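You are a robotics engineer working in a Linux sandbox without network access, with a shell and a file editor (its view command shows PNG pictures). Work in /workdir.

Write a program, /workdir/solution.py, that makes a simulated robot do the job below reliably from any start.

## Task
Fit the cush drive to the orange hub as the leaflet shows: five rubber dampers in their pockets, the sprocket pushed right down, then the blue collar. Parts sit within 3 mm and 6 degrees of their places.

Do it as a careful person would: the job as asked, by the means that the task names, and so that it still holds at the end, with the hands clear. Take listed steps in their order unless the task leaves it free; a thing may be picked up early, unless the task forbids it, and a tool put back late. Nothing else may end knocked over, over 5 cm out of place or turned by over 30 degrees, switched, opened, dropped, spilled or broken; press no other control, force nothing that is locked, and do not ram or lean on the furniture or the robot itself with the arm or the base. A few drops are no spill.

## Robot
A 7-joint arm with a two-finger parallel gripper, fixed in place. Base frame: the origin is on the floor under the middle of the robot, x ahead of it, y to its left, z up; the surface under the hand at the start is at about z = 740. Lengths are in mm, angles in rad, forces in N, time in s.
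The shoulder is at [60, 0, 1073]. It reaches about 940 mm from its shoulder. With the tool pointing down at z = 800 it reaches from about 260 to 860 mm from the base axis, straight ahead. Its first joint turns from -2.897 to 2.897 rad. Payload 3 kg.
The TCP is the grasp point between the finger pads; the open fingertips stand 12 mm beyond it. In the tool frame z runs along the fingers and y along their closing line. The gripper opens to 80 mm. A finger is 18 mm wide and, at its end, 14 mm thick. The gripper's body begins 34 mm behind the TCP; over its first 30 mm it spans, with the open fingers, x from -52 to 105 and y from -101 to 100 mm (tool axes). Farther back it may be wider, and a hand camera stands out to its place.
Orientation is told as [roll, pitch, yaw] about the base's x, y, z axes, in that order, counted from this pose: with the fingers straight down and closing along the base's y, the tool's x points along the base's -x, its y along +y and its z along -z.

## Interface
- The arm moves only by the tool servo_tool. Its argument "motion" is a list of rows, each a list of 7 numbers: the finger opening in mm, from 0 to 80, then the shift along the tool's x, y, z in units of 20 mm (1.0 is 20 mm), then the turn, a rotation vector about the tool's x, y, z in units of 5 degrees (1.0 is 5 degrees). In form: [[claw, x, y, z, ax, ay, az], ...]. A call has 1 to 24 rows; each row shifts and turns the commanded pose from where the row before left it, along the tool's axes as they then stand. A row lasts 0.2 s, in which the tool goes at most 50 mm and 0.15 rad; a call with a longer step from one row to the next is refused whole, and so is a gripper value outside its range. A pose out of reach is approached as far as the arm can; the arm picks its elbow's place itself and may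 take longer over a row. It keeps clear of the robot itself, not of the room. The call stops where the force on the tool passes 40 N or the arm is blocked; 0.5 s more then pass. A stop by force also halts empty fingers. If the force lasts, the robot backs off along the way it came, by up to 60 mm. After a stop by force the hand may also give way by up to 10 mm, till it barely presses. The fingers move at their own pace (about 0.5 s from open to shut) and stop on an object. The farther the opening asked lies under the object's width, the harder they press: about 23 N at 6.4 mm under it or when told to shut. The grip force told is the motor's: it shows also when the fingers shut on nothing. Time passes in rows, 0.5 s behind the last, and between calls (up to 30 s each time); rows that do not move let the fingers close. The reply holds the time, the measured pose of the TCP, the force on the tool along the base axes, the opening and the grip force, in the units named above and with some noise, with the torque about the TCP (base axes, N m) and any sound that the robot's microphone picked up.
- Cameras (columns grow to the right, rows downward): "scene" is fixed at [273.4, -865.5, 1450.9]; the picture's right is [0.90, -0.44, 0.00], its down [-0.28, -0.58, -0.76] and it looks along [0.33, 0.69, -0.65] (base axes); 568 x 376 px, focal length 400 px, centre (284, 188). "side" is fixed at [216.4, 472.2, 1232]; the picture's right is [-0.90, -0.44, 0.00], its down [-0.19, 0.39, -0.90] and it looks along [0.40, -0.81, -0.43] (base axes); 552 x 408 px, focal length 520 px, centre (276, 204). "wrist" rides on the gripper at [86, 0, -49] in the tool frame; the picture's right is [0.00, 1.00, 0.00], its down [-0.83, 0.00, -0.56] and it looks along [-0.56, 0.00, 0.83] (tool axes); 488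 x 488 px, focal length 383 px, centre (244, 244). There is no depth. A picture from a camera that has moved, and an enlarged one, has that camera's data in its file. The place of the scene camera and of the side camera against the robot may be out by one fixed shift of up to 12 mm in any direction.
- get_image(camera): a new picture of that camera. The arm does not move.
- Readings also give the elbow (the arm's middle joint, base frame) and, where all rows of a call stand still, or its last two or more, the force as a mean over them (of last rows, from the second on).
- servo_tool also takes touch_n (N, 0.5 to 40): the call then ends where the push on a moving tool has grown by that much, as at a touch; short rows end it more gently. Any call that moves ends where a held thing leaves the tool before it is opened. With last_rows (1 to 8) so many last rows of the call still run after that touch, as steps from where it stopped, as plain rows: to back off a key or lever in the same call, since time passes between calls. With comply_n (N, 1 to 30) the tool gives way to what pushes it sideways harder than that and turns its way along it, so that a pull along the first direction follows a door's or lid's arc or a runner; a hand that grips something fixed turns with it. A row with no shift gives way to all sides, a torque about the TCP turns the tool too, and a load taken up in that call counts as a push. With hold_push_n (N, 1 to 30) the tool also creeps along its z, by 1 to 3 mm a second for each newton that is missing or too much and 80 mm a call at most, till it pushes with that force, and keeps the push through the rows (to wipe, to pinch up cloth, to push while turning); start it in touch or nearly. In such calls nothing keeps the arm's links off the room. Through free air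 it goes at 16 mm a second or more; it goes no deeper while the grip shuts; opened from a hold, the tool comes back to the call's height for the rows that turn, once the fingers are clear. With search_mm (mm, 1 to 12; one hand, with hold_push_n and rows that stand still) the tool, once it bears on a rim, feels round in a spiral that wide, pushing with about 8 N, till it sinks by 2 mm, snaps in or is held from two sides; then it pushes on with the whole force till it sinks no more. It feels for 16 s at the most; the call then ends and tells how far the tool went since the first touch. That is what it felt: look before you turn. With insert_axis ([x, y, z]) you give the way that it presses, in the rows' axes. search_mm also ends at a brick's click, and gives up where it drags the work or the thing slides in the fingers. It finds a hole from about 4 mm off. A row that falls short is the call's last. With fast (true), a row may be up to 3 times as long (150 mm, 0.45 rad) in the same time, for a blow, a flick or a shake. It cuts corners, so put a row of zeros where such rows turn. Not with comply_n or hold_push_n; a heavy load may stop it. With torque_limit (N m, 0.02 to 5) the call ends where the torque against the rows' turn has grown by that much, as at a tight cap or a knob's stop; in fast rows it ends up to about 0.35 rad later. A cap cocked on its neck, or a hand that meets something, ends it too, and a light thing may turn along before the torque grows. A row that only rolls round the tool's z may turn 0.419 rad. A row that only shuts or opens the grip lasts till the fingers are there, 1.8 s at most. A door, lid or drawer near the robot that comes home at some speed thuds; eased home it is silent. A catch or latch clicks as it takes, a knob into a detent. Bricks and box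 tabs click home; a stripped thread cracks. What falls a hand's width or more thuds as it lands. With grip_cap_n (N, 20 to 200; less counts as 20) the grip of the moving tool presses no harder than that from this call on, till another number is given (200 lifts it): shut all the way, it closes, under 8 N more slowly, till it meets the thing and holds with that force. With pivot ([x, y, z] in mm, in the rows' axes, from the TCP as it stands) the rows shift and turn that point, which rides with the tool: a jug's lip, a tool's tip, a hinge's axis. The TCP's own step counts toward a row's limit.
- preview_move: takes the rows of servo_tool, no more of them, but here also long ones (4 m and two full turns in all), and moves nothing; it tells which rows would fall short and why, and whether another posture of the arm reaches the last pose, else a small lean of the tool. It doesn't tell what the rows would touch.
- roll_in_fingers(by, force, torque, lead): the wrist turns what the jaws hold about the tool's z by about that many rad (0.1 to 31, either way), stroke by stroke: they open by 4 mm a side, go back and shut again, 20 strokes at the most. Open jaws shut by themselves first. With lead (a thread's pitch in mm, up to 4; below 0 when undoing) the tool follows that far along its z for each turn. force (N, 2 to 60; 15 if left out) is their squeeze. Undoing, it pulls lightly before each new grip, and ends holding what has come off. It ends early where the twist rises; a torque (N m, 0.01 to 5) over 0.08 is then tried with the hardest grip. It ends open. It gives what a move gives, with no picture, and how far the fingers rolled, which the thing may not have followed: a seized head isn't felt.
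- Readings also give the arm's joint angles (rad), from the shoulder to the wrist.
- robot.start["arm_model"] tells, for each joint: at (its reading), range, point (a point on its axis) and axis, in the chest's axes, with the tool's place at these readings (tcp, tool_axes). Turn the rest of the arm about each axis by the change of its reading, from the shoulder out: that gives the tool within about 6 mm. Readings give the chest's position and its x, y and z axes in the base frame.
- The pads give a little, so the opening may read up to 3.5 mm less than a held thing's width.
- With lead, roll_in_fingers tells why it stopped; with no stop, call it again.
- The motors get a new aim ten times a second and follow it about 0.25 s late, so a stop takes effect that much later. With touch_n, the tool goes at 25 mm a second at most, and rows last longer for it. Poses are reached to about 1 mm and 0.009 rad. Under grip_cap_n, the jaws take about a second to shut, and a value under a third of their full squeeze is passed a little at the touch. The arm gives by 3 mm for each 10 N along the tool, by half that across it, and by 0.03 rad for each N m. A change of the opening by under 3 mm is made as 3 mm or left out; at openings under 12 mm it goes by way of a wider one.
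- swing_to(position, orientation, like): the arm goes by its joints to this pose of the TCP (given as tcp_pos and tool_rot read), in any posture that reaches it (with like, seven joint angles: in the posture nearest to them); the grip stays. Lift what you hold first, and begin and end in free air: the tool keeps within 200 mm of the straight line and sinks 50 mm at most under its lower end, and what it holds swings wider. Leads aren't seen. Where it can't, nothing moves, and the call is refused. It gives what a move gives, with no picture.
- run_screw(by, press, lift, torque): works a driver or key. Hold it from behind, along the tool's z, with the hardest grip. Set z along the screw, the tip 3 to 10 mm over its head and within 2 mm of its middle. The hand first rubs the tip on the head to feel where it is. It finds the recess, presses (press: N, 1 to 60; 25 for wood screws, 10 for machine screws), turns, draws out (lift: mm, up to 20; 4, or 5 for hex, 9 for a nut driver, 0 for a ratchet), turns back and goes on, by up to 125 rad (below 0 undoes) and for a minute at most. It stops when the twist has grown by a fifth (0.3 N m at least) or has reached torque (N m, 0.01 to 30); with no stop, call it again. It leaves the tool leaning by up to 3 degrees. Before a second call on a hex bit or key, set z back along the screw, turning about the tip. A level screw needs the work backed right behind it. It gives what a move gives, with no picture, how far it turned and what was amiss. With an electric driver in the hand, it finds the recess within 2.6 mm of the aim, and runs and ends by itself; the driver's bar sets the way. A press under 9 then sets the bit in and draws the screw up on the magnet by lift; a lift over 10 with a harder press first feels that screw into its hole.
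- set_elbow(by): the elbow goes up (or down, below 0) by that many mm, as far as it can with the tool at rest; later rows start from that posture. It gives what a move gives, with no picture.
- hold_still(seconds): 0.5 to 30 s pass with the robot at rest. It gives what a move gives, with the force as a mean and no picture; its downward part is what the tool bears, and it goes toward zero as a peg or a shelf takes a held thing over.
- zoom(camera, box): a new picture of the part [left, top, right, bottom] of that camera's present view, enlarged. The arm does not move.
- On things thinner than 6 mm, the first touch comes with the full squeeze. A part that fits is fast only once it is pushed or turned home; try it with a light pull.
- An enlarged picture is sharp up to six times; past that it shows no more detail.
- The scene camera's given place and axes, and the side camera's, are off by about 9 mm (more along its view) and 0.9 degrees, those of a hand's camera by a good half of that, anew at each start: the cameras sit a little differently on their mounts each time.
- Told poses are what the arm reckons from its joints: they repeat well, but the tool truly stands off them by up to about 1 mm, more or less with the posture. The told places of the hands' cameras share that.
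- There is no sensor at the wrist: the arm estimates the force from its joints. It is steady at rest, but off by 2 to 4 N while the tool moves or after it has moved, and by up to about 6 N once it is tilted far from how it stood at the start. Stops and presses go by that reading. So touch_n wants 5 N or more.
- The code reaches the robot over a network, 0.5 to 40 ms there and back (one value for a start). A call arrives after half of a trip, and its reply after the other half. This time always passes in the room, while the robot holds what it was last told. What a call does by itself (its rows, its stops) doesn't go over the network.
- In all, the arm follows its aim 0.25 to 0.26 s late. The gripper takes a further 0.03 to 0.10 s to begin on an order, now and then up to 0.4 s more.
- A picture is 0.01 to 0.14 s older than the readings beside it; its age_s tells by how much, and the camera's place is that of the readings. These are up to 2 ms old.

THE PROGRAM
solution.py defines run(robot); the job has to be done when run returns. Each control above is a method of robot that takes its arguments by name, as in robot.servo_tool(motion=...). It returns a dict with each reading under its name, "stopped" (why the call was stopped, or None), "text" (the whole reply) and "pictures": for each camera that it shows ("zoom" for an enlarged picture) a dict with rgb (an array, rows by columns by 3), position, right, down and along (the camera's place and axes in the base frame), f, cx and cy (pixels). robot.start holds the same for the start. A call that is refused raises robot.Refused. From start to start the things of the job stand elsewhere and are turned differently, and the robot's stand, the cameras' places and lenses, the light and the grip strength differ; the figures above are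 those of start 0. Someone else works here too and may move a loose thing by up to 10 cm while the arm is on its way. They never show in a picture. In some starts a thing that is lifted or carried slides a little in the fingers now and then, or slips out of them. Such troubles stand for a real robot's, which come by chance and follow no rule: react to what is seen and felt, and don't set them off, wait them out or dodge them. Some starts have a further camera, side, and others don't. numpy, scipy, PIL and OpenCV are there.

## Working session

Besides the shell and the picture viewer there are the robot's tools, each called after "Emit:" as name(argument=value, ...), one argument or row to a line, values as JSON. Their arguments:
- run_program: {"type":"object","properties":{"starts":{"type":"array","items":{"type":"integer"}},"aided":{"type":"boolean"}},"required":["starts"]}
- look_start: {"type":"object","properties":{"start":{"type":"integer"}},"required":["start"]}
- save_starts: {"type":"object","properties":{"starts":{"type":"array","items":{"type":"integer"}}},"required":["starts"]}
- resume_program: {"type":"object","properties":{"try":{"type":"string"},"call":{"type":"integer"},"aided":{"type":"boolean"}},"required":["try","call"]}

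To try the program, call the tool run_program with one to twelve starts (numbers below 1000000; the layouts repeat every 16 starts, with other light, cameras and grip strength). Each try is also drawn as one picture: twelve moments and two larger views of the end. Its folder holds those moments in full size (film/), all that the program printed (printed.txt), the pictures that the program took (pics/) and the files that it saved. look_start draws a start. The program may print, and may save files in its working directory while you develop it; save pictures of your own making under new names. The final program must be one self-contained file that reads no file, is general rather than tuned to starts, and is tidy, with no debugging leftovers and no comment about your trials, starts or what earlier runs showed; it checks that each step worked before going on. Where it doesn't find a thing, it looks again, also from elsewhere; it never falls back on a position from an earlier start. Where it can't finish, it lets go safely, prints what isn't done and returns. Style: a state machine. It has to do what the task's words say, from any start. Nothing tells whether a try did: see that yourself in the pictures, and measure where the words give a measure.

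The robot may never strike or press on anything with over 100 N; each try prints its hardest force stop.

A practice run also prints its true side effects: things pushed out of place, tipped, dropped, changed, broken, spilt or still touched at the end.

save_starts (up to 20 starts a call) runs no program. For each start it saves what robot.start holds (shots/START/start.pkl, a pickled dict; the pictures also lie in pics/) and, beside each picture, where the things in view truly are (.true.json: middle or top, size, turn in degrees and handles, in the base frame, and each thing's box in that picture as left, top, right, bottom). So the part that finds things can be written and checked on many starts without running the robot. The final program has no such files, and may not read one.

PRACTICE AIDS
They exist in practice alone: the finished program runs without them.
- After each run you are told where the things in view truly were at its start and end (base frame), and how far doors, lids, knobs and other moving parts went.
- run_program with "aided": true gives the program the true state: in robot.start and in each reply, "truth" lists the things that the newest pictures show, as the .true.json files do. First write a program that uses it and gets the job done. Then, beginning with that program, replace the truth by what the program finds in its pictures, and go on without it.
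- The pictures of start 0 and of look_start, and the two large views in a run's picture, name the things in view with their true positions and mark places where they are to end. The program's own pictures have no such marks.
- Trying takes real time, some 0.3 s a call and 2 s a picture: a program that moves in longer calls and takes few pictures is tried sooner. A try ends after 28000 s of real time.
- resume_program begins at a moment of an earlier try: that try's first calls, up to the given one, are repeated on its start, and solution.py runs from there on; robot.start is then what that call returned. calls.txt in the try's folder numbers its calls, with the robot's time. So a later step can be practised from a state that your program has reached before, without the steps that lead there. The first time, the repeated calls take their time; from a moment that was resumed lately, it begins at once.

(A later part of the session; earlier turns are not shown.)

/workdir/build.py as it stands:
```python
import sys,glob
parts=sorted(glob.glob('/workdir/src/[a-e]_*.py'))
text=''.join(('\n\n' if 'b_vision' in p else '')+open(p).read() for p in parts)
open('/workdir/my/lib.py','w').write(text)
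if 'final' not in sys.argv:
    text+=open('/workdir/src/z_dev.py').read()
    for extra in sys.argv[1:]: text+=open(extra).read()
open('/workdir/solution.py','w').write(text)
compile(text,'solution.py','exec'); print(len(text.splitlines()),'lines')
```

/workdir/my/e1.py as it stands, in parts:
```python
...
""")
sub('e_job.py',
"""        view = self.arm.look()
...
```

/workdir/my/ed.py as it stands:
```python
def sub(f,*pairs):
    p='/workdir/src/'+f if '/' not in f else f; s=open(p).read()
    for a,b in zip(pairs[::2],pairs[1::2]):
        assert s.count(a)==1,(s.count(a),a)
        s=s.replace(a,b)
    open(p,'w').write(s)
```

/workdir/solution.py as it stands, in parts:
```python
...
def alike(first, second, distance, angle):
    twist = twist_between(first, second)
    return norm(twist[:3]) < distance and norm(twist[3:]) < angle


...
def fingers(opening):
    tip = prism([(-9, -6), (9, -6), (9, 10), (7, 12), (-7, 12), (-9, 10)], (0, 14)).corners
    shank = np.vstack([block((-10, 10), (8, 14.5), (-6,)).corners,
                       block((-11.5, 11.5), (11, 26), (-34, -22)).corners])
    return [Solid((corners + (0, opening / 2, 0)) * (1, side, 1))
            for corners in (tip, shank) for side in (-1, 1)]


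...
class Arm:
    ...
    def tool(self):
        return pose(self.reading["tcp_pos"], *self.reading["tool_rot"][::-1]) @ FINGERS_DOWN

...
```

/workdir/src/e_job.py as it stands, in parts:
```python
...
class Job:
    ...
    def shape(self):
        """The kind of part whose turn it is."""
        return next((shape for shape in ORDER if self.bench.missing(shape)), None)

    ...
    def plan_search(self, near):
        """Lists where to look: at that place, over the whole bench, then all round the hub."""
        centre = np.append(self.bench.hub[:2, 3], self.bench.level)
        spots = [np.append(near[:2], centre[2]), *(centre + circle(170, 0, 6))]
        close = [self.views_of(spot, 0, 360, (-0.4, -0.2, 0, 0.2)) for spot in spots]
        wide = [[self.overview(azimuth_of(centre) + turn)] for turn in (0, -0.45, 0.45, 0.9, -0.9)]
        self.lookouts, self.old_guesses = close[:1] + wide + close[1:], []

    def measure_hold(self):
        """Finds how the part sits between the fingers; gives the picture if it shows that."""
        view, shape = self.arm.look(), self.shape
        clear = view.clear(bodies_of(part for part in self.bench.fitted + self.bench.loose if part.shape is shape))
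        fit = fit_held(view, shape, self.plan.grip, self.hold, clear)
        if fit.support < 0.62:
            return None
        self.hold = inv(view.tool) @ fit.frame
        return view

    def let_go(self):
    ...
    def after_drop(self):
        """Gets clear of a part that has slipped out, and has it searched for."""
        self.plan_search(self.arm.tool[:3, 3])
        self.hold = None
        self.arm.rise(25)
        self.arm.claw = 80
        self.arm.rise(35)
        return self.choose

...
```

```bash
cd /workdir; cat src/b_vision.py
```

```text
# -------------------------------------------------------------------- vision

FAR = 1e4


class View:
    """A picture with its camera. A body is a pair of a frame and a solid."""

    def __init__(self, picture, tool=None, opening=None):
        self.rgb = cv2.GaussianBlur(picture["rgb"].astype(np.float32), (0, 0), 0.7)
        self.size = np.array(self.rgb.shape[1::-1])
        self.focal, self.centre = picture["f"], np.array([picture["cx"], picture["cy"]]) - 0.5
        axes = np.stack([picture["right"], picture["down"], picture["along"]], 1)
        self.camera = pose(picture["position"])
        self.camera[:3, :3] = Rotation.from_matrix(axes).as_matrix()
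        self.tool, self.opening = tool, opening
        self.fingers = [] if tool is None else [(tool, solid) for solid in fingers(opening)]

    @property
    def eye(self):
        return self.camera[:3, 3]

    def local(self, points):
        return (points - self.eye) @ self.camera[:3, :3]

    def pixels(self, local):
        return self.centre + self.focal * local[..., :2] / np.maximum(local[..., 2:], 1.0)

    def project(self, points):
        return self.pixels(self.local(points))

    def at_level(self, points, z):
        """Where the sight lines through the points cross that level."""
        rays = points - self.eye
        return self.eye + rays * (z - self.eye[2]) / np.minimum(rays[..., 2:], -1e-6)

    def point(self, pixel, z):
        ray = np.append((np.asarray(pixel) - self.centre) / self.focal, 1)
        return self.at_level(placed(self.camera, ray), z)

    def sample(self, image, points, order=1):
        """The image's values at these points of the room; zero outside the picture."""
        pixels = self.project(points)
        return map_coordinates(image.astype(np.float32), [pixels[..., 1], pixels[..., 0]], order=order)

    def plan(self, image, middle, cells, cell):
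        """The image as seen from above, on a level square of cells to each side of middle."""
        steps = np.arange(-cells, cells + 1) * cell
        x, y = np.meshgrid(steps, steps)
        return self.sample(image, np.stack([x, y, 0 * x], -1) + middle)

    def cover(self, bodies, grow=0):
        """The mask of the pixels that the bodies fill."""
        mask = np.zeros(self.rgb.shape[:2], np.uint8)
        for frame, solid in bodies:
            corners = self.local(placed(frame, solid.corners))
            front, back = corners[corners[:, 2] >= 10], corners[corners[:, 2] < 10]
            if len(front):
                share = (front[:, None, 2:] - 10) / (front[:, None, 2:] - back[:, 2:])
                cut = (front[:, None] + share * (back - front[:, None])).reshape(-1, 3)
                hull = cv2.convexHull(np.round(self.pixels(np.vstack([front, cut]))).astype(np.int32))
                cv2.fillConvexPoly(mask, hull, 1)
        return cv2.dilate(mask, np.ones((2 * grow + 1,) * 2, np.uint8)) > 0

    def outside(self, bodies, points, grow):
        if not bodies:
            return np.ones(len(points), bool)
        return self.sample(self.cover(bodies, grow), points) < 0.5

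    def clear(self, bodies=(), grow=3):
        """The mask of the pixels that neither the fingers nor these bodies fill."""
        mask = ~self.cover(self.fingers + list(bodies), grow)
        mask[:3] = mask[-3:] = mask[:, :3] = mask[:, -3:] = False
        return mask

    def depth(self, bodies):
        """How far each pixel sees till it meets one of the bodies."""
        depth = np.full(self.rgb.shape[:2], FAR)
        for frame, solid in bodies:
            rows, columns = np.nonzero(self.cover([(frame, solid)]))
            camera = inv(frame) @ self.camera
            rays = np.c_[(np.c_[columns, rows] - self.centre) / self.focal, np.ones(len(rows))]
            closing = -rays @ (solid.planes[:, :3] @ camera[:3, :3]).T
            entry = np.where(closing > 0, solid.planes @ camera[:, 3] / np.maximum(closing, 1e-9), 0).max(1)
            depth[rows, columns] = np.minimum(depth[rows, columns], entry)
        return depth

    def foremost(self, bodies, among, grow):
        """The mask of the pixels where none of those among stands in front of one of the bodies."""
        mask = self.depth(bodies) < np.minimum(self.depth(among) + 1, FAR)
        return cv2.dilate(mask.astype(np.uint8), np.ones((2 * grow + 1,) * 2, np.uint8)) > 0

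    def shows(self, depth, points):
        return self.sample(depth, points, order=0) > self.local(points)[..., 2] - 3

    @cached_property
    def colours(self):
        """Masks of the colours that matter, balanced on the wood of the bench."""
        red, green, blue = np.moveaxis(np.log(self.rgb + 8), -1, 0)
        warm, yellow, light = red - green, green - blue, self.rgb.mean(2)
        woody = (abs(warm - 0.22) < 0.14) & (abs(yellow - 0.4) < 0.18) & (light > 60)
        if woody.mean() > 0.05:
            warm = warm + 0.22 - np.median(warm[woody])
            yellow = yellow + 0.38 - np.median(yellow[woody])
        light = light / (np.median(light[woody]) if woody.mean() > 0.05 else 120)
        gold = (yellow - 1.8 * warm > 0.2) & (yellow > 0.33)
        bluish = warm + yellow < -0.17
        return {"wood": (abs(warm - 0.25) < 0.12) & (abs(yellow - 0.43) < 0.17) & ~gold & (light > 0.4),
                "orange": (warm > 0.4) & (yellow > 0.55) & (warm < yellow) & (light > 0.35),
                "gold": gold,
                "blue": bluish,
                "dark": ~bluish & (((yellow < 0.24) & (light < 0.72)) | ((yellow < 0.34) & (light < 0.36))),
                "grey": ~bluish & (yellow < 0.22) & (warm < 0.22),
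                "white": ~bluish & (yellow < 0.22) & (warm < 0.17) & (light > 0.95)}

    @cached_property
    def bench_top(self):
        """The mask of the pixels that lie within the wood's outline."""
        wood = cv2.morphologyEx(self.colours["wood"].astype(np.uint8), cv2.MORPH_OPEN, np.ones((9, 9)))
        if wood.any():
            cv2.fillConvexPoly(wood, cv2.convexHull(cv2.findNonZero(wood)), 1)
        return wood > 0

    def edge_profiles(self, frame, edges, window):
        """Pixels, outward normals, offsets along them and the contrast found at each offset."""
        pixels = self.project(placed(frame, edges.points))
        along = unit(self.project(placed(frame, edges.points + 0.1 * edges.tangents)) - pixels)
        out = self.project(placed(frame, edges.points + 0.1 * edges.outward)) - pixels
        normals = along[:, ::-1] * (1, -1)
        normals *= np.sign((normals * out).sum(1))[:, None]
        offsets = np.arange(-window - 1, window + 1.1, 0.5)
        lines = pixels[:, None] + offsets[:, None] * normals[:, None]
        colour = sum(cv2.remap(self.rgb, (lines + step * along[:, None]).astype(np.float32), None,
                               cv2.INTER_LINEAR, borderMode=cv2.BORDER_REPLICATE)
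                     for step in (-1.5, 0, 1.5)) / 3
        change = colour[:, 2:] - colour[:, :-2]
        contrast = np.where(edges.cues.any(1)[:, None], (change * edges.cues[:, None]).sum(2),
                            abs(change @ BRIGHTER))
        return pixels, normals, offsets[1:-1], contrast

    def match_edges(self, frame, edges, window):
        """The model points that have an edge within the window, its pixels and its normals."""
        pixels, normals, offsets, contrast = self.edge_profiles(frame, edges, window)
        peak = (contrast[:, 1:-1] >= contrast[:, :-2]) & (contrast[:, 1:-1] > contrast[:, 2:])
        merit = peak * np.minimum(contrast[:, 1:-1], 12) * (1 - 0.4 * abs(offsets[1:-1]) / window)
        best, row = merit.argmax(1) + 1, np.arange(len(pixels))
        before, at, after = (contrast[row, best + k] for k in (-1, 0, 1))
        offset = offsets[best] + 0.25 * (before - after) / np.minimum(before - 2 * at + after, -1e-6)
        found = (merit.max(1) > 0) & (at > 2)
        return edges.points[found], (pixels + offset[:, None] * normals)[found], normals[found]

    def misfit(self, frame, matches):
        points, pixels, normals = matches
        return ((self.project(placed(frame, points)) - pixels) * normals).sum(1)


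def solve(misfit, spread, start):
    """Robust least squares on misfits in pixels; each unknown is expected within its spread of zero."""
    values, prior = start, 1 / np.square(spread)
    for _ in range(5):
        errors = misfit(values)
        slopes = np.stack([misfit(values + 1e-5 * step) - errors for step in np.eye(len(values))], 1) / 1e-5
        weights = 1 / (1 + (errors / max(0.5, 2 * np.median(abs(errors)))) ** 2)
        values = values - np.linalg.solve(slopes.T @ (slopes * weights[:, None]) + np.diag(prior),
                                          slopes.T @ (weights * errors) + prior * values)
    return values


@dataclass
class Fit:
    frame: np.ndarray
    support: float = 0.0
    visible: float = 0.0
    matches: dict = None


def refine(depths, shape, start, spread, windows):
    """Moves a shape from start till its edges lie on the pictures'; depths tells how far each view sees.

    support is the share of the unhidden edges that do, visible the share that is unhidden.
    """
    def misfit(twist):
        frame = nudged(start, twist, shape.middle)
        return np.concatenate([view.misfit(frame, match) for view, match in matches.items()])

    twist, fit = np.zeros(6), Fit(start)
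    for window in windows:
        matches, shown = {}, []
        for view, depth in depths.items():
            edges = shape.edges(view, fit.frame)
            free = view.shows(depth, placed(fit.frame, edges.points))
            shown.extend(free)
            if free.sum() > 15:
                matches[view] = view.match_edges(fit.frame, edges.only(free), window)
        if sum(len(match[0]) for match in matches.values()) < 12:
            return Fit(start)
        twist = solve(misfit, spread, twist)
        tolerance = max(0.8, *(0.27 * view.focal / norm(start[:3, 3] - view.eye) for view in matches))
        support = (abs(misfit(twist)) < tolerance).sum() / sum(shown)
        fit = Fit(nudged(start, twist, shape.middle), support, np.mean(shown), matches)
    return fit


def blobs(mask, least):
    count, labels, stats, centres = cv2.connectedComponentsWithStats(mask.astype(np.uint8))
    return [(labels == k, centres[k]) for k in range(1, count) if stats[k, cv2.CC_STAT_AREA] >= least]


def wheel_spots(view, wheel, level, clear=True):
    """Places at that level where a grey disc lies in a rim of the wheel's colour, the likeliest first."""
    colour, grey = view.colours[wheel.colour] & clear, view.colours["grey"]
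    found = []
    for _, pixel in blobs(cv2.morphologyEx(colour.astype(np.uint8), cv2.MORPH_CLOSE, np.ones((5, 5))), 60):
        steps = np.arange(-96, 97, 4.0)
        spots = view.point(pixel, level) + np.array([(x, y, 0) for x in steps for y in steps])
        near_side = wheel.rim[wheel.rim[:, :2] @ (view.eye - spots.mean(0))[:2] > 0]
        score = (view.sample(colour, spots[:, None] + near_side).mean(1)
                 * view.sample(grey, spots[:, None] + circle(wheel.grey_radius - 7)).mean(1))
        found.append((score.max(), spots[score.argmax()]))
    return [spot for score, spot in sorted(found, key=lambda item: -item[0]) if score > 0.4]


def fit_wheel(view, wheel, near, tilt=0.01):
    """The hub or the upturned sprocket in a close view, from a rough place and no idea of its heading."""
    cells, beyond = 110, np.hypot(*np.mgrid[-72:73, -72:73]) - wheel.grey_radius
    rim, top = abs(beyond - 1.9) < 1.5, abs(beyond + 3.4) < 2.5
    score = cv2.matchTemplate(view.plan(view.rgb @ wheel.cue, near, cells, 1.0),
                              (rim / rim.sum() - top / top.sum()).astype(np.float32), cv2.TM_CCORR)
    middle = near + np.append(np.array(cv2.minMaxLoc(score)[3]) - (cells - 72), 0)
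    yaws = np.arange(72) * SECTOR / 72
    contrast = [np.minimum(view.edge_profiles(pose(middle, yaw), wheel.spokes, 0.5)[3].max(1), 15).mean()
                for yaw in yaws]
    start = pose(middle, yaws[np.argmax(contrast)])
    return refine({view: FAR * view.clear()}, wheel, start, (5, 5, 8, tilt, tilt, 0.05), (4, 3, 2, 2))


def stencil(view, shape, frame, middle, cells):
    """The plan around middle that this shape's colour would fill."""
    image = np.zeros((2 * cells + 1,) * 2, np.uint8)
    for solids, value in ((shape.coloured, 1), (shape.uncoloured, 0)):
        for solid in solids:
            corners = (view.at_level(placed(frame, solid.corners), middle[2]) - middle)[:, :2]
            hull = cv2.convexHull(np.round(8 * (corners / shape.cell + cells)).astype(np.int32))
            cv2.fillConvexPoly(image, hull, value, shift=3)
    return image


def best_stencil(view, shape, evidence, middle, frames):
    """Slides each of the frames about middle; gives the best score and the frame that has it."""
    size = int((norm(part_skin(shape) - shape.middle, axis=1).max() + 14) / shape.cell)
    plan = view.plan(evidence, middle, 2 * size, shape.cell)
    best = (-np.inf, None)
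    for frame in frames:
        inside = stencil(view, shape, frame, middle, size)
        around = cv2.dilate(inside, np.ones((7, 7), np.uint8)) - inside
        score = cv2.matchTemplate(plan, (inside - 1.0 * around).astype(np.float32), cv2.TM_CCORR)
        _, top, _, cell = cv2.minMaxLoc(score / max(1, inside.sum() + around.sum()))
        if top > best[0]:
            best = (top, shifted(frame, np.append((np.array(cell) - size) * shape.cell, 0)))
    return best


def find_parts(view, shape, level, clear):
    """The parts of this shape that stand at that level in the clear part of the view."""
    colour = view.colours[shape.colour] & clear
    left, parts = cv2.morphologyEx(colour.astype(np.uint8), cv2.MORPH_OPEN, np.ones((2, 2))) > 0, []
    queue = blobs(left, 25)
    while queue:
        blob, pixel = queue.pop()
        middle = view.point(pixel, level + shape.middle[2])
        distance = norm(middle - view.eye)
        if distance > 850 or view.bench_top[blob].mean() < 0.5:
            continue
        foot = np.append(middle[:2], level)
        share = blob.sum() / max(1, view.cover([(pose(foot), solid) for solid in shape.coloured]).sum())
        if not 0.25 < share < 4:
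            continue
        evidence = np.where(blob, 1.0, np.where(clear & ~colour, -1.0, 0.0))
        score, frame = best_stencil(view, shape, evidence, middle, [pose(foot, yaw) for yaw in shape.yaws])
        if score < 0.35:
            continue
        reach = max(3, round(3 * view.focal / distance))
        spread = (4, 4, 1, 0.005, 0.005, 0.15 if len(shape.yaws) > 1 else 1e-4)
        fit = refine({view: FAR * clear}, shape, frame, spread, (reach, reach / 2 + 1, 2, 2))
        if fit.support > 0.6 and fit.visible > 0.5:
            parts.append(Part(shape, fit.frame, distance, fit.support))
            queue += blobs(blob & ~view.cover(parts[-1].bodies, 2), 25)
    return parts


def colour_share(view, part, clear):
    """How much of the part's place in the picture has its colour; nan where that place is mostly hidden."""
    solids = part.shape.coloured
    corners = placed(part.frame, np.vstack([solid.corners for solid in solids]))
    place = view.cover([(part.frame, solid) for solid in solids]) & clear
    place &= ~view.cover([(part.frame, solid) for solid in part.shape.uncoloured])
    if view.sample(clear, corners).mean() < 0.5 or place.sum() < 20:
        return np.nan
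    return view.colours[part.shape.colour][place].mean()


def upside_down(view, frame, evidence):
    """Whether the background, seen through a damper's slot, puts the web at the slot's other end."""
    lobes = view.cover([(frame, lobe) for lobe in DAMPER.solids[:2]], 3)
    web, other = (view.cover([(way, DAMPER.solids[2])]) & ~lobes for way in (frame, turned_over(DAMPER, frame)))
    return evidence[other].sum() - evidence[web].sum() > 0.4 * (web ^ other).sum() + 40


def fit_held(view, shape, grip, hold, clear):
    """The part between the fingers, which squeeze it, and in which it may have slid or swung from its hold."""
    squeeze = np.eye(4)
    squeeze[:3, :3] -= np.outer(grip.axis, grip.axis) * shape.softness * (1 - view.opening / grip.width)
    spread, windows = (3, 3, 3, 0.1, 0.1, 0.1 if len(shape.yaws) > 1 else 1e-4), (12, 6, 3, 2, 2)
    evidence = np.where(view.colours[shape.colour], 1.0, -1.0) * clear

    def overlap(frame):
        place = view.cover([(frame, solid) for solid in shape.coloured])
        return evidence[place & ~view.cover([(frame, solid) for solid in shape.uncoloured[:1]])].sum()

    depths = {view: FAR * clear}
    fit = max((refine(depths, shape, view.tool @ hold @ squeeze, spread, windows[skip:]) for skip in (0, 2)),
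              key=lambda fit: fit.support)
    if fit.support < 0.85:
        slips = itertools.product(range(-8, 9, 4), range(-4, 13, 4), np.arange(-0.6, 0.61, 0.15))
        starts = [view.tool @ pose((x, 0, z), pitch=swing) @ hold @ squeeze for x, z, swing in slips]
        fits = [refine(depths, shape, start, spread, windows) for start in sorted(starts, key=overlap)[-4:]]
        fit = max([fit] + fits, key=lambda fit: fit.support)
    if shape is DAMPER and fit.support > 0.6 and upside_down(view, fit.frame, evidence):
        fit = refine(depths, shape, turned_over(shape, fit.frame), spread, windows)
    return Fit(fit.frame @ inv(squeeze), fit.support, fit.visible)


def distinct(turns, scores, count):
    """The indices of the best turns that differ from each other, also when turned over."""
    chosen, left = [], np.argsort(-scores)
    while len(left) and len(chosen) < count:
        chosen.append(left[0])
        cosines = (turns[left] * turns[left[0]]).sum(1)
        left = left[cosines[:, 0] + abs(cosines[:, 1] + cosines[:, 2]) < 1 + 2 * np.cos(0.4)]
    return chosen


def likely_poses(shape, spots, evidence, level, rng):
    """A random search about the best of the spots for poses that fill the most evidence.

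    evidence gives, for each view, how much points of the room look like the part (from -1 to 1).
    """
    dots = shape.dots - shape.middle
    size = norm(dots, axis=1).max()

    def random_turns(count, spread):
        return Rotation.from_rotvec(rng.normal(0, spread, (count, 3))).as_matrix()

    def scores(turns, middles):
        clouds, total = dots @ np.swapaxes(turns, -1, -2) + middles[..., None, :], 0
        for view, rate in evidence.items():
            facing = (unit(view.eye - middles)[..., None, :] @ turns)[..., 0, :] @ shape.normals.T
            total += np.maximum(facing, 0) * rate(clouds)
        return np.where(clouds[..., 2] > level - 2, total, -len(evidence)).mean(-1)

    ball = (random_turns(80, 2) @ rng.choice(dots, 80)[..., None])[..., 0]
    hits = sum(np.maximum(rate(spots[:, None] + ball), 0).mean(1) / norm(spots - view.eye, axis=1) ** 2
               for view, rate in evidence.items())
    core = spots[(hits >= 0.8 * hits.max()) & (norm(spots - spots[hits.argmax()], axis=1) < 1.3 * size)]
    turns = random_turns(4000, 2)
    middles = np.tile(core.mean(0), (len(turns), 1))
    for count, strides in ((60, (1, 1, 0.8, 0.6, 0.5)), (24, (0.4, 0.3, 0.2, 0.15, 0.1))):
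        best = distinct(turns, scores(turns, middles), count)
        turns, middles = turns[best], middles[best]
        for stride in strides:
            wobbles = random_turns(30 * len(best), 0.15 * stride).reshape(30, -1, 3, 3)
            rivals = (np.concatenate([[turns], wobbles @ turns]),
                      np.concatenate([[middles], rng.normal(middles, size * stride / 7, (30, len(best), 3))]))
            winners = scores(*rivals).argmax(0)
            turns, middles = (rival[winners, np.arange(len(best))] for rival in rivals)
    return [np.block([[turns[k], (middles[k] - turns[k] @ shape.middle)[:, None]], [np.eye(4)[3]]])
            for k in distinct(turns, scores(turns, middles), 16)]


def fit_fallen(views, guess, level, bodies, look_alikes):
    """The pose of a part that lies any way up near the guess, by its colour and edges in all views; or None."""
    shape = guess.shape
    depths = {view: view.depth(bodies) * view.clear() for view in views}
    free = {view: depth * ~view.foremost(look_alikes, bodies, 1) for view, depth in depths.items()}

    def evidence(view):
        colour = view.colours[shape.colour]
        image = 1.0 * (colour & ~view.foremost(look_alikes, bodies, 2)) - ~(colour | view.colours["dark"])
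        return lambda points: view.sample(image, points, order=0) * view.shows(depths[view], points)

    def refined(frames, windows):
        fits = [refine(free, shape, frame, (4, 4, 4, 0.15, 0.15, 0.15), windows) for frame in frames]
        return sorted(fits, key=lambda fit: -fit.support * min(fit.visible, 0.4))

    rates, rng = {view: evidence(view) for view in views}, np.random.default_rng(0)
    for reach in (42, 63, 91):
        steps = np.arange(-reach, reach + 1, 7)
        spots = np.append(guess.middle[:2], level) + list(itertools.product(steps, steps, range(9, 190, 7)))
        starts = [turned_over(shape, start) if start[:3, 2] @ guess.frame[:3, 2] < 0 else start
                  for start in likely_poses(shape, spots, rates, level, rng)]
        fit = refined([fit.frame for fit in refined(starts, (8, 6, 4))[:4]], (6, 4, 3, 2, 2))[0]
        if fit.support > 0.6 and fit.visible > 0.15:
            return fit.frame
    return None


def find_leaflet(views, hub, level):
    """The leaflet's foot is a long white edge against the wood."""
    cell, cells, half = 4.0, 150, 58
    middle = np.append(hub[:2, 3], level)
    wood, paper = (np.mean([view.plan(view.colours[name] & view.clear(), middle, cells, cell)
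                            for view in views], 0) for name in ("wood", "white"))
    evidence = ((paper - wood) / np.maximum(paper + wood, 0.1)).astype(np.float32)
    y, x = np.mgrid[-half:half + 1, -half:half + 1] * cell
    outward, best = heading(hub[:3, 3]), (0.45, None)
    for yaw in outward + np.arange(-1.3, 1.3, 0.03):
        ahead, across = x * np.cos(yaw) + y * np.sin(yaw), abs(y * np.cos(yaw) - x * np.sin(yaw))
        sheet = (ahead > 0) & (ahead < 12) & (across < 210)
        bench = (ahead > -12) & (ahead < 12) & (across < 228) & ~sheet
        kernel = 0.5 * (sheet / sheet.sum() - bench / bench.sum())
        _, top, _, spot = cv2.minMaxLoc(cv2.matchTemplate(evidence, kernel.astype(np.float32), cv2.TM_CCORR))
        if top > best[0]:
            best = (top, pose(middle + np.append((np.array(spot) - (cells - half)) * cell, 0), yaw))
    return best[1]


def find_plate(views, hub, level):
    """The plate's sides follow one of the hub's ribs."""
    frames = [pose(np.append(hub[:2, 3], level), heading(hub[:3, 0]) + k * SECTOR) for k in range(5)]
    corners = np.array([(x, y, 12) for x in (-76, -58, 58, 76) for y in (-76, -58, 58, 76)])
    return max(frames, key=lambda frame: sum(view.sample(view.colours["blue"], placed(frame, corners)).sum()
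                                             for view in views))


def calibrate(views, fits):
    """The hub's pose and the camera's mount that agree best with all the views."""
    first = pose(fits[0].frame[:3, 3], heading(fits[0].frame[:3, 0]))
    matches = []
    for view, fit in zip(views, fits):
        points, pixels, normals = fit.matches[view]
        ribs = np.round(wrapped(heading(fit.frame[:3, 0]) - heading(first[:3, 0])) / SECTOR)
        matches.append((placed(pose(yaw=ribs * SECTOR), points), pixels, normals))

    def unpack(values):
        return nudged(first, np.r_[values[:3], 0, 0, values[3]]), nudged(CAMERA_MOUNT, values[4:10])

    def misfit(values):
        hub, mount = unpack(values)
        errors = []
        for view, match, play in zip(views, matches, values[10:].reshape(-1, 3)):
            view.camera = shifted(view.tool @ mount, play)
            errors.append(view.misfit(hub, match))
        return np.concatenate(errors)

    spread = np.r_[[20] * 3, 0.1, [5] * 3, [0.012] * 3, [0.25] * 3 * len(views)]
    values = solve(misfit, spread, solve(misfit, spread, np.zeros(len(spread))))
    return *unpack(values), np.median(abs(misfit(values))) + abs(values[10:]).max()
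```

```bash
cd /workdir; cp solution.py my/final_v1.py; md5sum solution.py; grep -nE "open\(|pickle|truth|DEV|print\(" solution.py
```

```text
be4e83a59741b23a6f2ba3d50ebc1024  solution.py
1900:        print("The cush drive is fitted.")
1911:        print("Not fitted:", ", ".join(left))
```

Emit:
run_program(
  starts=[300,301,302,303,304,305,306,307,308,309,310,311],
)

```text
start 300: the program ran to its end; ended at 415 s after 293 calls; force stops 0; side effects: none; picture: runs/044_start300/film.png
truly, at the start (base frame, mm): rubber damper middle [516.0, 133.0, 754.0], turned -74.0 degrees; rubber damper middle [763.0, 124.0, 754.0], turned -98.0 degrees; rubber damper middle [524.0, 275.0, 754.0], turned 100.0 degrees; rubber damper middle [603.0, 236.0, 754.0], turned -6.0 degrees; rubber damper middle [764.0, 341.0, 754.0], turned -28.0 degrees; sprocket flange middle [652.0, -71.0, 768.0], turned -77.0 degrees; axle collar middle [749.0, -265.0, 749.0], turned 25.0 degrees
truly, at the end (base frame, mm): rubber damper middle [594.0, 100.0, 818.0], turned 180.0 degrees; rubber damper middle [677.0, 73.0, 818.0], turned -36.0 degrees; rubber damper middle [625.0, 144.0, 818.0], turned 108.0 degrees; rubber damper middle [677.0, 127.0, 818.0], turned 36.0 degrees; rubber damper middle [626.0, 56.0, 818.0], turned -108.0 degrees; sprocket flange middle [640.0, 100.0, 837.0], turned -90.0 degrees; axle collar middle [640.0, 100.0, 874.0], turned 56.0 degrees; leaflet middle [994.0, 153.0, 873.0], turned -75.0 degrees
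The cush drive is fitted.

start 301: the program ran to its end; ended at 303 s after 224 calls; force stops 0; side effects: none; picture: runs/044_start301/film.png
truly, at the start (base frame, mm): rubber damper middle [425.0, 351.0, 754.0], turned -137.0 degrees; rubber damper middle [541.0, 337.0, 754.0], turned 160.0 degrees; rubber damper middle [345.0, 418.0, 754.0], turned 1.0 degrees; rubber damper middle [478.0, 555.0, 754.0], turned -6.0 degrees; rubber damper middle [624.0, 528.0, 754.0], turned -134.0 degrees; sprocket flange middle [778.0, 201.0, 768.0], turned 130.0 degrees; axle collar middle [670.0, 61.0, 749.0], turned -130.0 degrees
truly, at the end (base frame, mm): rubber damper middle [597.0, 244.0, 818.0], turned -135.0 degrees; rubber damper middle [637.0, 322.0, 818.0], turned 81.0 degrees; rubber damper middle [675.0, 283.0, 818.0], turned 10.0 degrees; rubber damper middle [650.0, 235.0, 818.0], turned -63.0 degrees; rubber damper middle [589.0, 297.0, 818.0], turned 153.0 degrees; sprocket flange middle [630.0, 276.0, 837.0], turned 99.0 degrees; axle collar middle [629.0, 276.0, 874.0], turned -115.0 degrees; leaflet middle [814.0, 585.0, 873.0], turned -33.0 degrees
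The cush drive is fitted.

start 302: the program ran to its end; ended at 396 s after 283 calls; force stops 0; side effects: none; picture: runs/044_start302/film.png
truly, at the start (base frame, mm): rubber damper middle [441.0, 357.0, 754.0], turned -126.0 degrees; rubber damper middle [503.0, 527.0, 754.0], turned 17.0 degrees; rubber damper middle [363.0, 531.0, 754.0], turned -130.0 degrees; rubber damper middle [422.0, 645.0, 754.0], turned 49.0 degrees; rubber damper middle [537.0, 708.0, 754.0], turned -52.0 degrees; sprocket flange middle [756.0, 362.0, 768.0], turned 23.0 degrees; axle collar middle [706.0, 140.0, 749.0], turned -155.0 degrees
truly, at the end (base frame, mm): rubber damper middle [553.0, 473.0, 818.0], turned 153.0 degrees; rubber damper middle [601.0, 498.0, 818.0], turned 81.0 degrees; rubber damper middle [562.0, 420.0, 818.0], turned -135.0 degrees; rubber damper middle [615.0, 411.0, 818.0], turned -62.0 degrees; rubber damper middle [639.0, 459.0, 818.0], turned 9.0 degrees; sprocket flange middle [594.0, 453.0, 837.0], turned 27.0 degrees; axle collar middle [594.0, 453.0, 874.0], turned -140.0 degrees; leaflet middle [844.0, 588.0, 873.0], turned -43.0 degrees
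The cush drive is fitted.

start 303: the program ran to its end; ended at 323 s after 246 calls; force stops 0; side effects: none; picture: runs/044_start303/film.png
truly, at the start (base frame, mm): rubber damper middle [457.0, 246.0, 754.0], turned 148.0 degrees; rubber damper middle [397.0, 333.0, 754.0], turned -121.0 degrees; rubber damper middle [335.0, 407.0, 754.0], turned 11.0 degrees; rubber damper middle [405.0, 481.0, 754.0], turned -123.0 degrees; rubber damper middle [544.0, 498.0, 754.0], turned -77.0 degrees; sprocket flange middle [578.0, 119.0, 768.0], turned -9.0 degrees; axle collar middle [716.0, -9.0, 749.0], turned 50.0 degrees
truly, at the end (base frame, mm): rubber damper middle [615.0, 270.0, 818.0], turned -63.0 degrees; rubber damper middle [561.0, 279.0, 818.0], turned -135.0 degrees; rubber damper middle [640.0, 319.0, 818.0], turned 9.0 degrees; rubber damper middle [553.0, 332.0, 818.0], turned 154.0 degrees; rubber damper middle [601.0, 357.0, 818.0], turned 82.0 degrees; sprocket flange middle [594.0, 311.0, 837.0], turned -45.0 degrees; axle collar middle [594.0, 312.0, 874.0], turned 94.0 degrees; leaflet middle [872.0, 538.0, 873.0], turned -25.0 degrees
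The cush drive is fitted.

start 304: the program ran to its end; ended at 349 s after 258 calls; force stops 0; side effects: none; picture: runs/044_start304/film.png
truly, at the start (base frame, mm): rubber damper middle [515.0, -94.0, 754.0], turned -168.0 degrees; rubber damper middle [616.0, -54.0, 754.0], turned 144.0 degrees; rubber damper middle [562.0, 58.0, 754.0], turned 48.0 degrees; rubber damper middle [664.0, 41.0, 754.0], turned 25.0 degrees; rubber damper middle [733.0, -80.0, 754.0], turned 129.0 degrees; sprocket flange middle [567.0, -418.0, 768.0], turned -165.0 degrees; axle collar middle [577.0, -563.0, 749.0], turned -63.0 degrees
truly, at the end (base frame, mm): rubber damper middle [627.0, -223.0, 818.0], turned 36.0 degrees; rubber damper middle [544.0, -250.0, 818.0], turned -180.0 degrees; rubber damper middle [576.0, -294.0, 818.0], turned -108.0 degrees; rubber damper middle [627.0, -276.0, 818.0], turned -36.0 degrees; rubber damper middle [576.0, -206.0, 818.0], turned 108.0 degrees; sprocket flange middle [590.0, -250.0, 837.0], turned -162.0 degrees; axle collar middle [590.0, -250.0, 874.0], turned -36.0 degrees; leaflet middle [938.0, -316.0, 873.0], turned -92.0 degrees
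The cush drive is fitted.

start 305: the program ran to its end; ended at 381 s after 275 calls; force stops 0; side effects: none; picture: runs/044_start305/film.png
truly, at the start (base frame, mm): rubber damper middle [465.0, 305.0, 754.0], turned -150.0 degrees; rubber damper middle [658.0, 268.0, 754.0], turned 1.0 degrees; rubber damper middle [556.0, 402.0, 754.0], turned 123.0 degrees; rubber damper middle [797.0, 445.0, 754.0], turned 39.0 degrees; rubber damper middle [761.0, 226.0, 754.0], turned 59.0 degrees; sprocket flange middle [448.0, 59.0, 768.0], turned 137.0 degrees; axle collar middle [657.0, -238.0, 749.0], turned -155.0 degrees
truly, at the end (base frame, mm): rubber damper middle [627.0, 123.0, 818.0], turned -36.0 degrees; rubber damper middle [628.0, 177.0, 818.0], turned 36.0 degrees; rubber damper middle [575.0, 193.0, 818.0], turned 108.0 degrees; rubber damper middle [544.0, 150.0, 818.0], turned 180.0 degrees; rubber damper middle [576.0, 106.0, 818.0], turned -108.0 degrees; sprocket flange middle [590.0, 150.0, 837.0], turned 126.0 degrees; axle collar middle [590.0, 150.0, 874.0], turned -125.0 degrees; leaflet middle [922.0, 95.0, 873.0], turned -91.0 degrees
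The cush drive is fitted.

start 306: the program ran to its end; ended at 333 s after 252 calls; force stops 0; side effects: none; picture: runs/044_start306/film.png
truly, at the start (base frame, mm): rubber damper middle [364.0, 442.0, 754.0], turned -32.0 degrees; rubber damper middle [475.0, 518.0, 754.0], turned -117.0 degrees; rubber damper middle [246.0, 549.0, 754.0], turned 81.0 degrees; rubber damper middle [384.0, 642.0, 754.0], turned 59.0 degrees; rubber damper middle [491.0, 650.0, 754.0], turned -167.0 degrees; sprocket flange middle [648.0, 234.0, 768.0], turned 35.0 degrees; axle collar middle [816.0, 128.0, 749.0], turned 97.0 degrees
truly, at the end (base frame, mm): rubber damper middle [526.0, 385.0, 818.0], turned -135.0 degrees; rubber damper middle [566.0, 462.0, 818.0], turned 81.0 degrees; rubber damper middle [579.0, 376.0, 818.0], turned -63.0 degrees; rubber damper middle [603.0, 424.0, 818.0], turned 9.0 degrees; rubber damper middle [517.0, 438.0, 818.0], turned 153.0 degrees; sprocket flange middle [558.0, 417.0, 837.0], turned 27.0 degrees; axle collar middle [559.0, 417.0, 874.0], turned 145.0 degrees; leaflet middle [802.0, 654.0, 873.0], turned -59.0 degrees
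The cush drive is fitted.

start 307: the program ran to its end; ended at 326 s after 244 calls; force stops 0; side effects: none; picture: runs/044_start307/film.png
truly, at the start (base frame, mm): rubber damper middle [497.0, -75.0, 754.0], turned 108.0 degrees; rubber damper middle [717.0, -144.0, 754.0], turned -165.0 degrees; rubber damper middle [519.0, 44.0, 754.0], turned 125.0 degrees; rubber damper middle [618.0, 95.0, 754.0], turned 14.0 degrees; rubber damper middle [710.0, 4.0, 754.0], turned 167.0 degrees; sprocket flange middle [440.0, -265.0, 768.0], turned -119.0 degrees; axle collar middle [662.0, -336.0, 749.0], turned -118.0 degrees
truly, at the end (base frame, mm): rubber damper middle [544.0, -200.0, 818.0], turned -179.0 degrees; rubber damper middle [627.0, -173.0, 818.0], turned 36.0 degrees; rubber damper middle [575.0, -156.0, 818.0], turned 108.0 degrees; rubber damper middle [627.0, -227.0, 818.0], turned -36.0 degrees; rubber damper middle [576.0, -244.0, 818.0], turned -108.0 degrees; sprocket flange middle [590.0, -201.0, 837.0], turned -90.0 degrees; axle collar middle [590.0, -200.0, 874.0], turned -118.0 degrees; leaflet middle [926.0, -142.0, 873.0], turned -74.0 degrees
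The cush drive is fitted.

start 308: the program ran to its end; ended at 310 s after 235 calls; force stops 0; side effects: none; picture: runs/044_start308/film.png
truly, at the start (base frame, mm): rubber damper middle [462.0, -99.0, 754.0], turned 88.0 degrees; rubber damper middle [692.0, -189.0, 754.0], turned 179.0 degrees; rubber damper middle [441.0, 34.0, 754.0], turned -45.0 degrees; rubber damper middle [541.0, 16.0, 754.0], turned 1.0 degrees; rubber damper middle [639.0, 36.0, 754.0], turned 103.0 degrees; sprocket flange middle [592.0, -389.0, 768.0], turned 113.0 degrees; axle collar middle [545.0, -549.0, 749.0], turned 95.0 degrees
truly, at the end (base frame, mm): rubber damper middle [544.0, -200.0, 818.0], turned 180.0 degrees; rubber damper middle [627.0, -173.0, 818.0], turned 36.0 degrees; rubber damper middle [576.0, -244.0, 818.0], turned -108.0 degrees; rubber damper middle [627.0, -227.0, 818.0], turned -36.0 degrees; rubber damper middle [576.0, -156.0, 818.0], turned 108.0 degrees; sprocket flange middle [590.0, -200.0, 837.0], turned 126.0 degrees; axle collar middle [590.0, -200.0, 874.0], turned 126.0 degrees; leaflet middle [901.0, -175.0, 873.0], turned -94.0 degrees
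The cush drive is fitted.

start 309: the program ran to its end; ended at 330 s after 252 calls; force stops 0; side effects: none; picture: runs/044_start309/film.png
truly, at the start (base frame, mm): rubber damper middle [399.0, 239.0, 754.0], turned -148.0 degrees; rubber damper middle [408.0, 461.0, 754.0], turned -123.0 degrees; rubber damper middle [324.0, 434.0, 754.0], turned 48.0 degrees; rubber damper middle [280.0, 571.0, 754.0], turned -97.0 degrees; rubber damper middle [573.0, 532.0, 754.0], turned 68.0 degrees; sprocket flange middle [684.0, 307.0, 768.0], turned 59.0 degrees; axle collar middle [583.0, 137.0, 749.0], turned 123.0 degrees
truly, at the end (base frame, mm): rubber damper middle [530.0, 427.0, 818.0], turned 82.0 degrees; rubber damper middle [490.0, 350.0, 818.0], turned -135.0 degrees; rubber damper middle [569.0, 389.0, 818.0], turned 9.0 degrees; rubber damper middle [482.0, 403.0, 818.0], turned 153.0 degrees; rubber damper middle [544.0, 341.0, 818.0], turned -63.0 degrees; sprocket flange middle [523.0, 382.0, 837.0], turned 27.0 degrees; axle collar middle [523.0, 382.0, 874.0], turned 138.0 degrees; leaflet middle [757.0, 637.0, 873.0], turned -37.0 degrees
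The cush drive is fitted.

start 310: the program ran to its end; ended at 368 s after 279 calls; force stops 0; side effects: none; picture: runs/044_start310/film.png
truly, at the start (base frame, mm): rubber damper middle [446.0, -28.0, 754.0], turned 13.0 degrees; rubber damper middle [593.0, 53.0, 754.0], turned 104.0 degrees; rubber damper middle [413.0, 75.0, 754.0], turned 47.0 degrees; rubber damper middle [561.0, 222.0, 754.0], turned -174.0 degrees; rubber damper middle [732.0, 63.0, 754.0], turned 162.0 degrees; sprocket flange middle [682.0, -289.0, 768.0], turned 39.0 degrees; axle collar middle [528.0, -358.0, 749.0], turned -94.0 degrees
truly, at the end (base frame, mm): rubber damper middle [628.0, -73.0, 818.0], turned 36.0 degrees; rubber damper middle [576.0, -144.0, 818.0], turned -108.0 degrees; rubber damper middle [627.0, -127.0, 818.0], turned -36.0 degrees; rubber damper middle [544.0, -100.0, 818.0], turned 179.0 degrees; rubber damper middle [576.0, -56.0, 818.0], turned 109.0 degrees; sprocket flange middle [590.0, -100.0, 837.0], turned 54.0 degrees; axle collar middle [590.0, -101.0, 874.0], turned 171.0 degrees; leaflet middle [932.0, -75.0, 873.0], turned -93.0 degrees
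The cush drive is fitted.

start 311: the program ran to its end; ended at 331 s after 239 calls; force stops 0; side effects: none; picture: runs/044_start311/film.png
truly, at the start (base frame, mm): rubber damper middle [511.0, -42.0, 754.0], turned -93.0 degrees; rubber damper middle [624.0, -41.0, 754.0], turned 67.0 degrees; rubber damper middle [462.0, 65.0, 754.0], turned 60.0 degrees; rubber damper middle [554.0, 67.0, 754.0], turned 25.0 degrees; rubber damper middle [685.0, 90.0, 754.0], turned 169.0 degrees; sprocket flange middle [645.0, -362.0, 768.0], turned -15.0 degrees; axle collar middle [468.0, -455.0, 749.0], turned -142.0 degrees
truly, at the end (base frame, mm): rubber damper middle [627.0, -123.0, 818.0], turned 36.0 degrees; rubber damper middle [544.0, -151.0, 818.0], turned -180.0 degrees; rubber damper middle [576.0, -194.0, 818.0], turned -107.0 degrees; rubber damper middle [627.0, -178.0, 818.0], turned -36.0 degrees; rubber damper middle [575.0, -106.0, 818.0], turned 108.0 degrees; sprocket flange middle [590.0, -150.0, 837.0], turned -18.0 degrees; axle collar middle [590.0, -150.0, 874.0], turned -111.0 degrees; leaflet middle [911.0, -31.0, 873.0], turned -98.0 degrees
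The cush drive is fitted.
```

```bash
cd /workdir; ls runs/044_start300 runs/044_start300/film; head -30 runs/044_start300/calls.txt; for d in runs/044_start*; do echo $d $(ls $d/pics/*.png | wc -l); cut -d' ' -f4- $d/calls.txt | sed 's/[0-9.]*//g' | sort | uniq -c | sort -rn | tr '\n' ';' | cut -c1-400; echo; done
```

```text
runs/044_start300:
calls.txt
film
film.png
pics
printed.txt
solution.py

runs/044_start300/film:
00_0s.png
01_20s.png
02_45s.png
03_66s.png
04_96s.png
05_125s.png
06_148s.png
07_186s.png
08_236s.png
09_292s.png
10_342s.png
11_415s.png
1 1.6 s swing_to
2 1.6 s get_image
3 1.7 s get_image
4 4.2 s servo_tool
5 5.3 s hold_still
6 5.3 s get_image
7 7.0 s servo_tool
8 8.0 s hold_still
9 8.0 s get_image
10 10.6 s servo_tool
11 11.7 s set_elbow
12 12.7 s hold_still
13 12.7 s get_image
14 16.1 s servo_tool
15 17.1 s hold_still
16 17.2 s get_image
17 20.0 s servo_tool
18 21.0 s hold_still
19 21.1 s get_image
20 25.1 s servo_tool
21 26.1 s hold_still
22 26.1 s get_image
23 29.6 s servo_tool
24 30.6 s hold_still
25 30.6 s get_image
26 33.9 s servo_tool
27 34.9 s hold_still
28 34.9 s get_image
29 44.5 s servo_tool
30 47.6 s servo_tool
runs/044_start300 53
    189 servo_tool;     50 get_image;     48 hold_still;      5 set_elbow;      1 swing_to;

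runs/044_start301 41
    144 servo_tool;     38 get_image;     36 hold_still;      5 set_elbow;      1 swing_to;

runs/044_start302 55
    176 servo_tool;     52 get_image;     50 hold_still;      4 set_elbow;      1 swing_to;

runs/044_start303 47
    158 servo_tool;     44 get_image;     42 hold_still;      1 swing_to;      1 set_elbow;

runs/044_start304 48
    167 servo_tool;     45 get_image;     43 hold_still;      2 set_elbow;      1 swing_to;

runs/044_start305 49
    178 servo_tool;     46 get_image;     44 hold_still;      6 set_elbow;      1 swing_to;

runs/044_start306 47
    161 servo_tool;     44 get_image;     42 hold_still;      4 set_elbow;      1 swing_to;

runs/044_start307 46
    156 servo_tool;     43 get_image;     41 hold_still;      3 set_elbow;      1 swing_to;

runs/044_start308 44
    153 servo_tool;     41 get_image;     39 hold_still;      1 swing_to;      1 set_elbow;

runs/044_start309 47
    164 servo_tool;     44 get_image;     42 hold_still;      1 swing_to;      1 set_elbow;

runs/044_start310 52
    181 servo_tool;     49 get_image;     47 hold_still;      1 swing_to;      1 set_elbow;

runs/044_start311 44
    157 servo_tool;     41 get_image;     39 hold_still;      1 swing_to;      1 set_elbow;
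```

View /workdir/runs/044_start300/film.png

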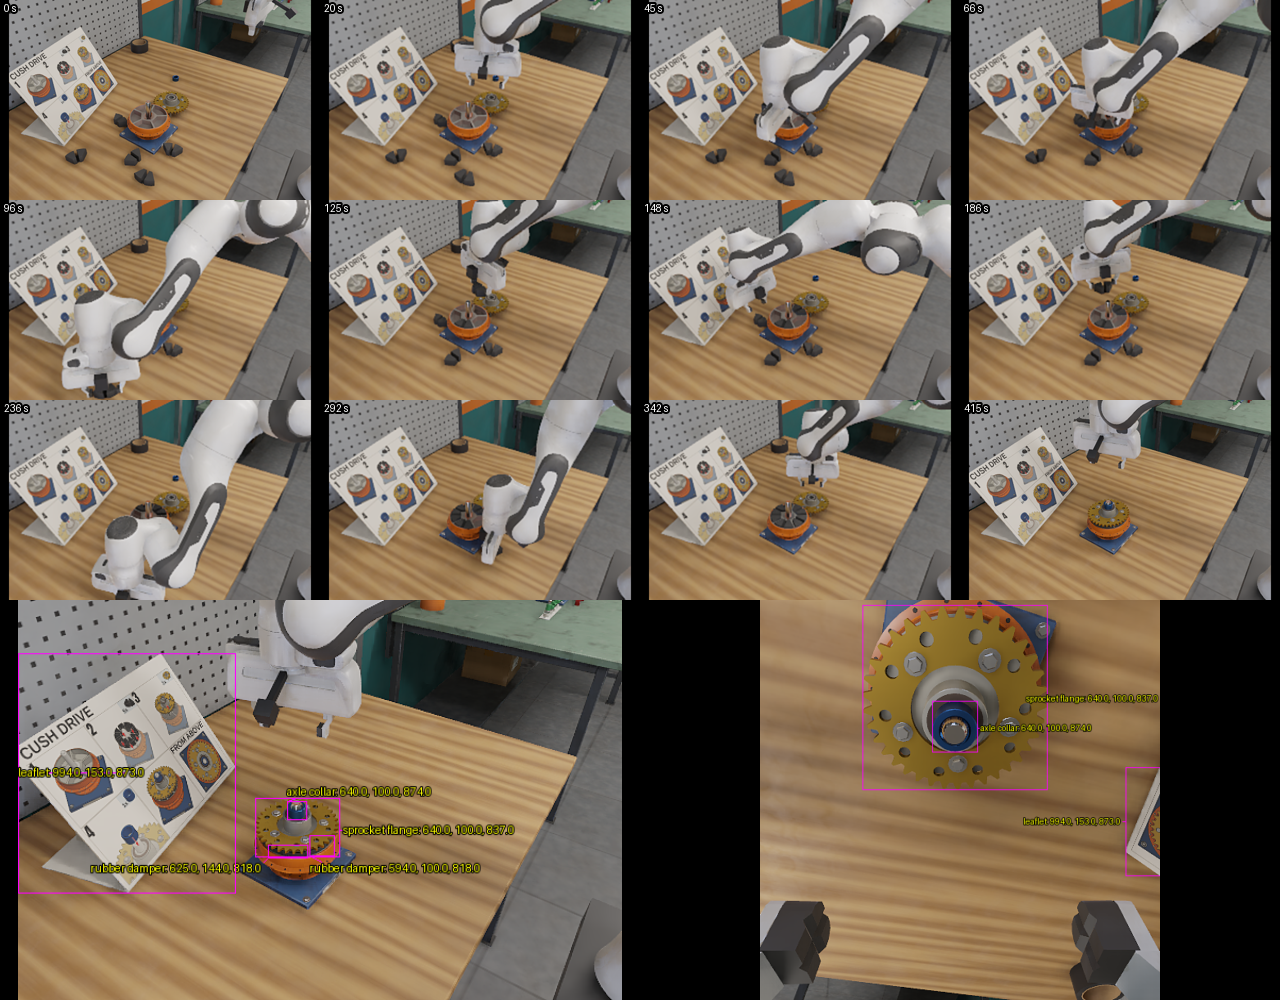

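```bash
cd /workdir/my; cat > p.py <<'EOF'
from ed import sub
sub('e_job.py','''        self.plan_search(self.arm.tool[:3, 3])
        self.hold = None
''','''        print(f"The {self.shape.name} slipped out of the fingers.")
        self.plan_search(self.arm.tool[:3, 3])
        self.hold = None
''','''        self.hold = inv(view.tool) @ fit.frame
        return view
''','''        if not alike(view.tool @ self.hold, fit.frame, 3, 0.08):
            print(f"The {shape.name} has shifted in the fingers.")
        self.hold = inv(view.tool) @ fit.frame
        return view
''')
EOF
python3 p.py; cd ..; python3 build.py final; awk 'length>120' solution.py | wc -l; diff solution.py my/final_v1.py; cp solution.py my/final_v2.py
```

```text
1918 lines
0
1569,1570d1568
<         if not alike(view.tool @ self.hold, fit.frame, 3, 0.08):
<             print(f"The {shape.name} has shifted in the fingers.")
1881d1878
<         print(f"The {self.shape.name} slipped out of the fingers.")
```

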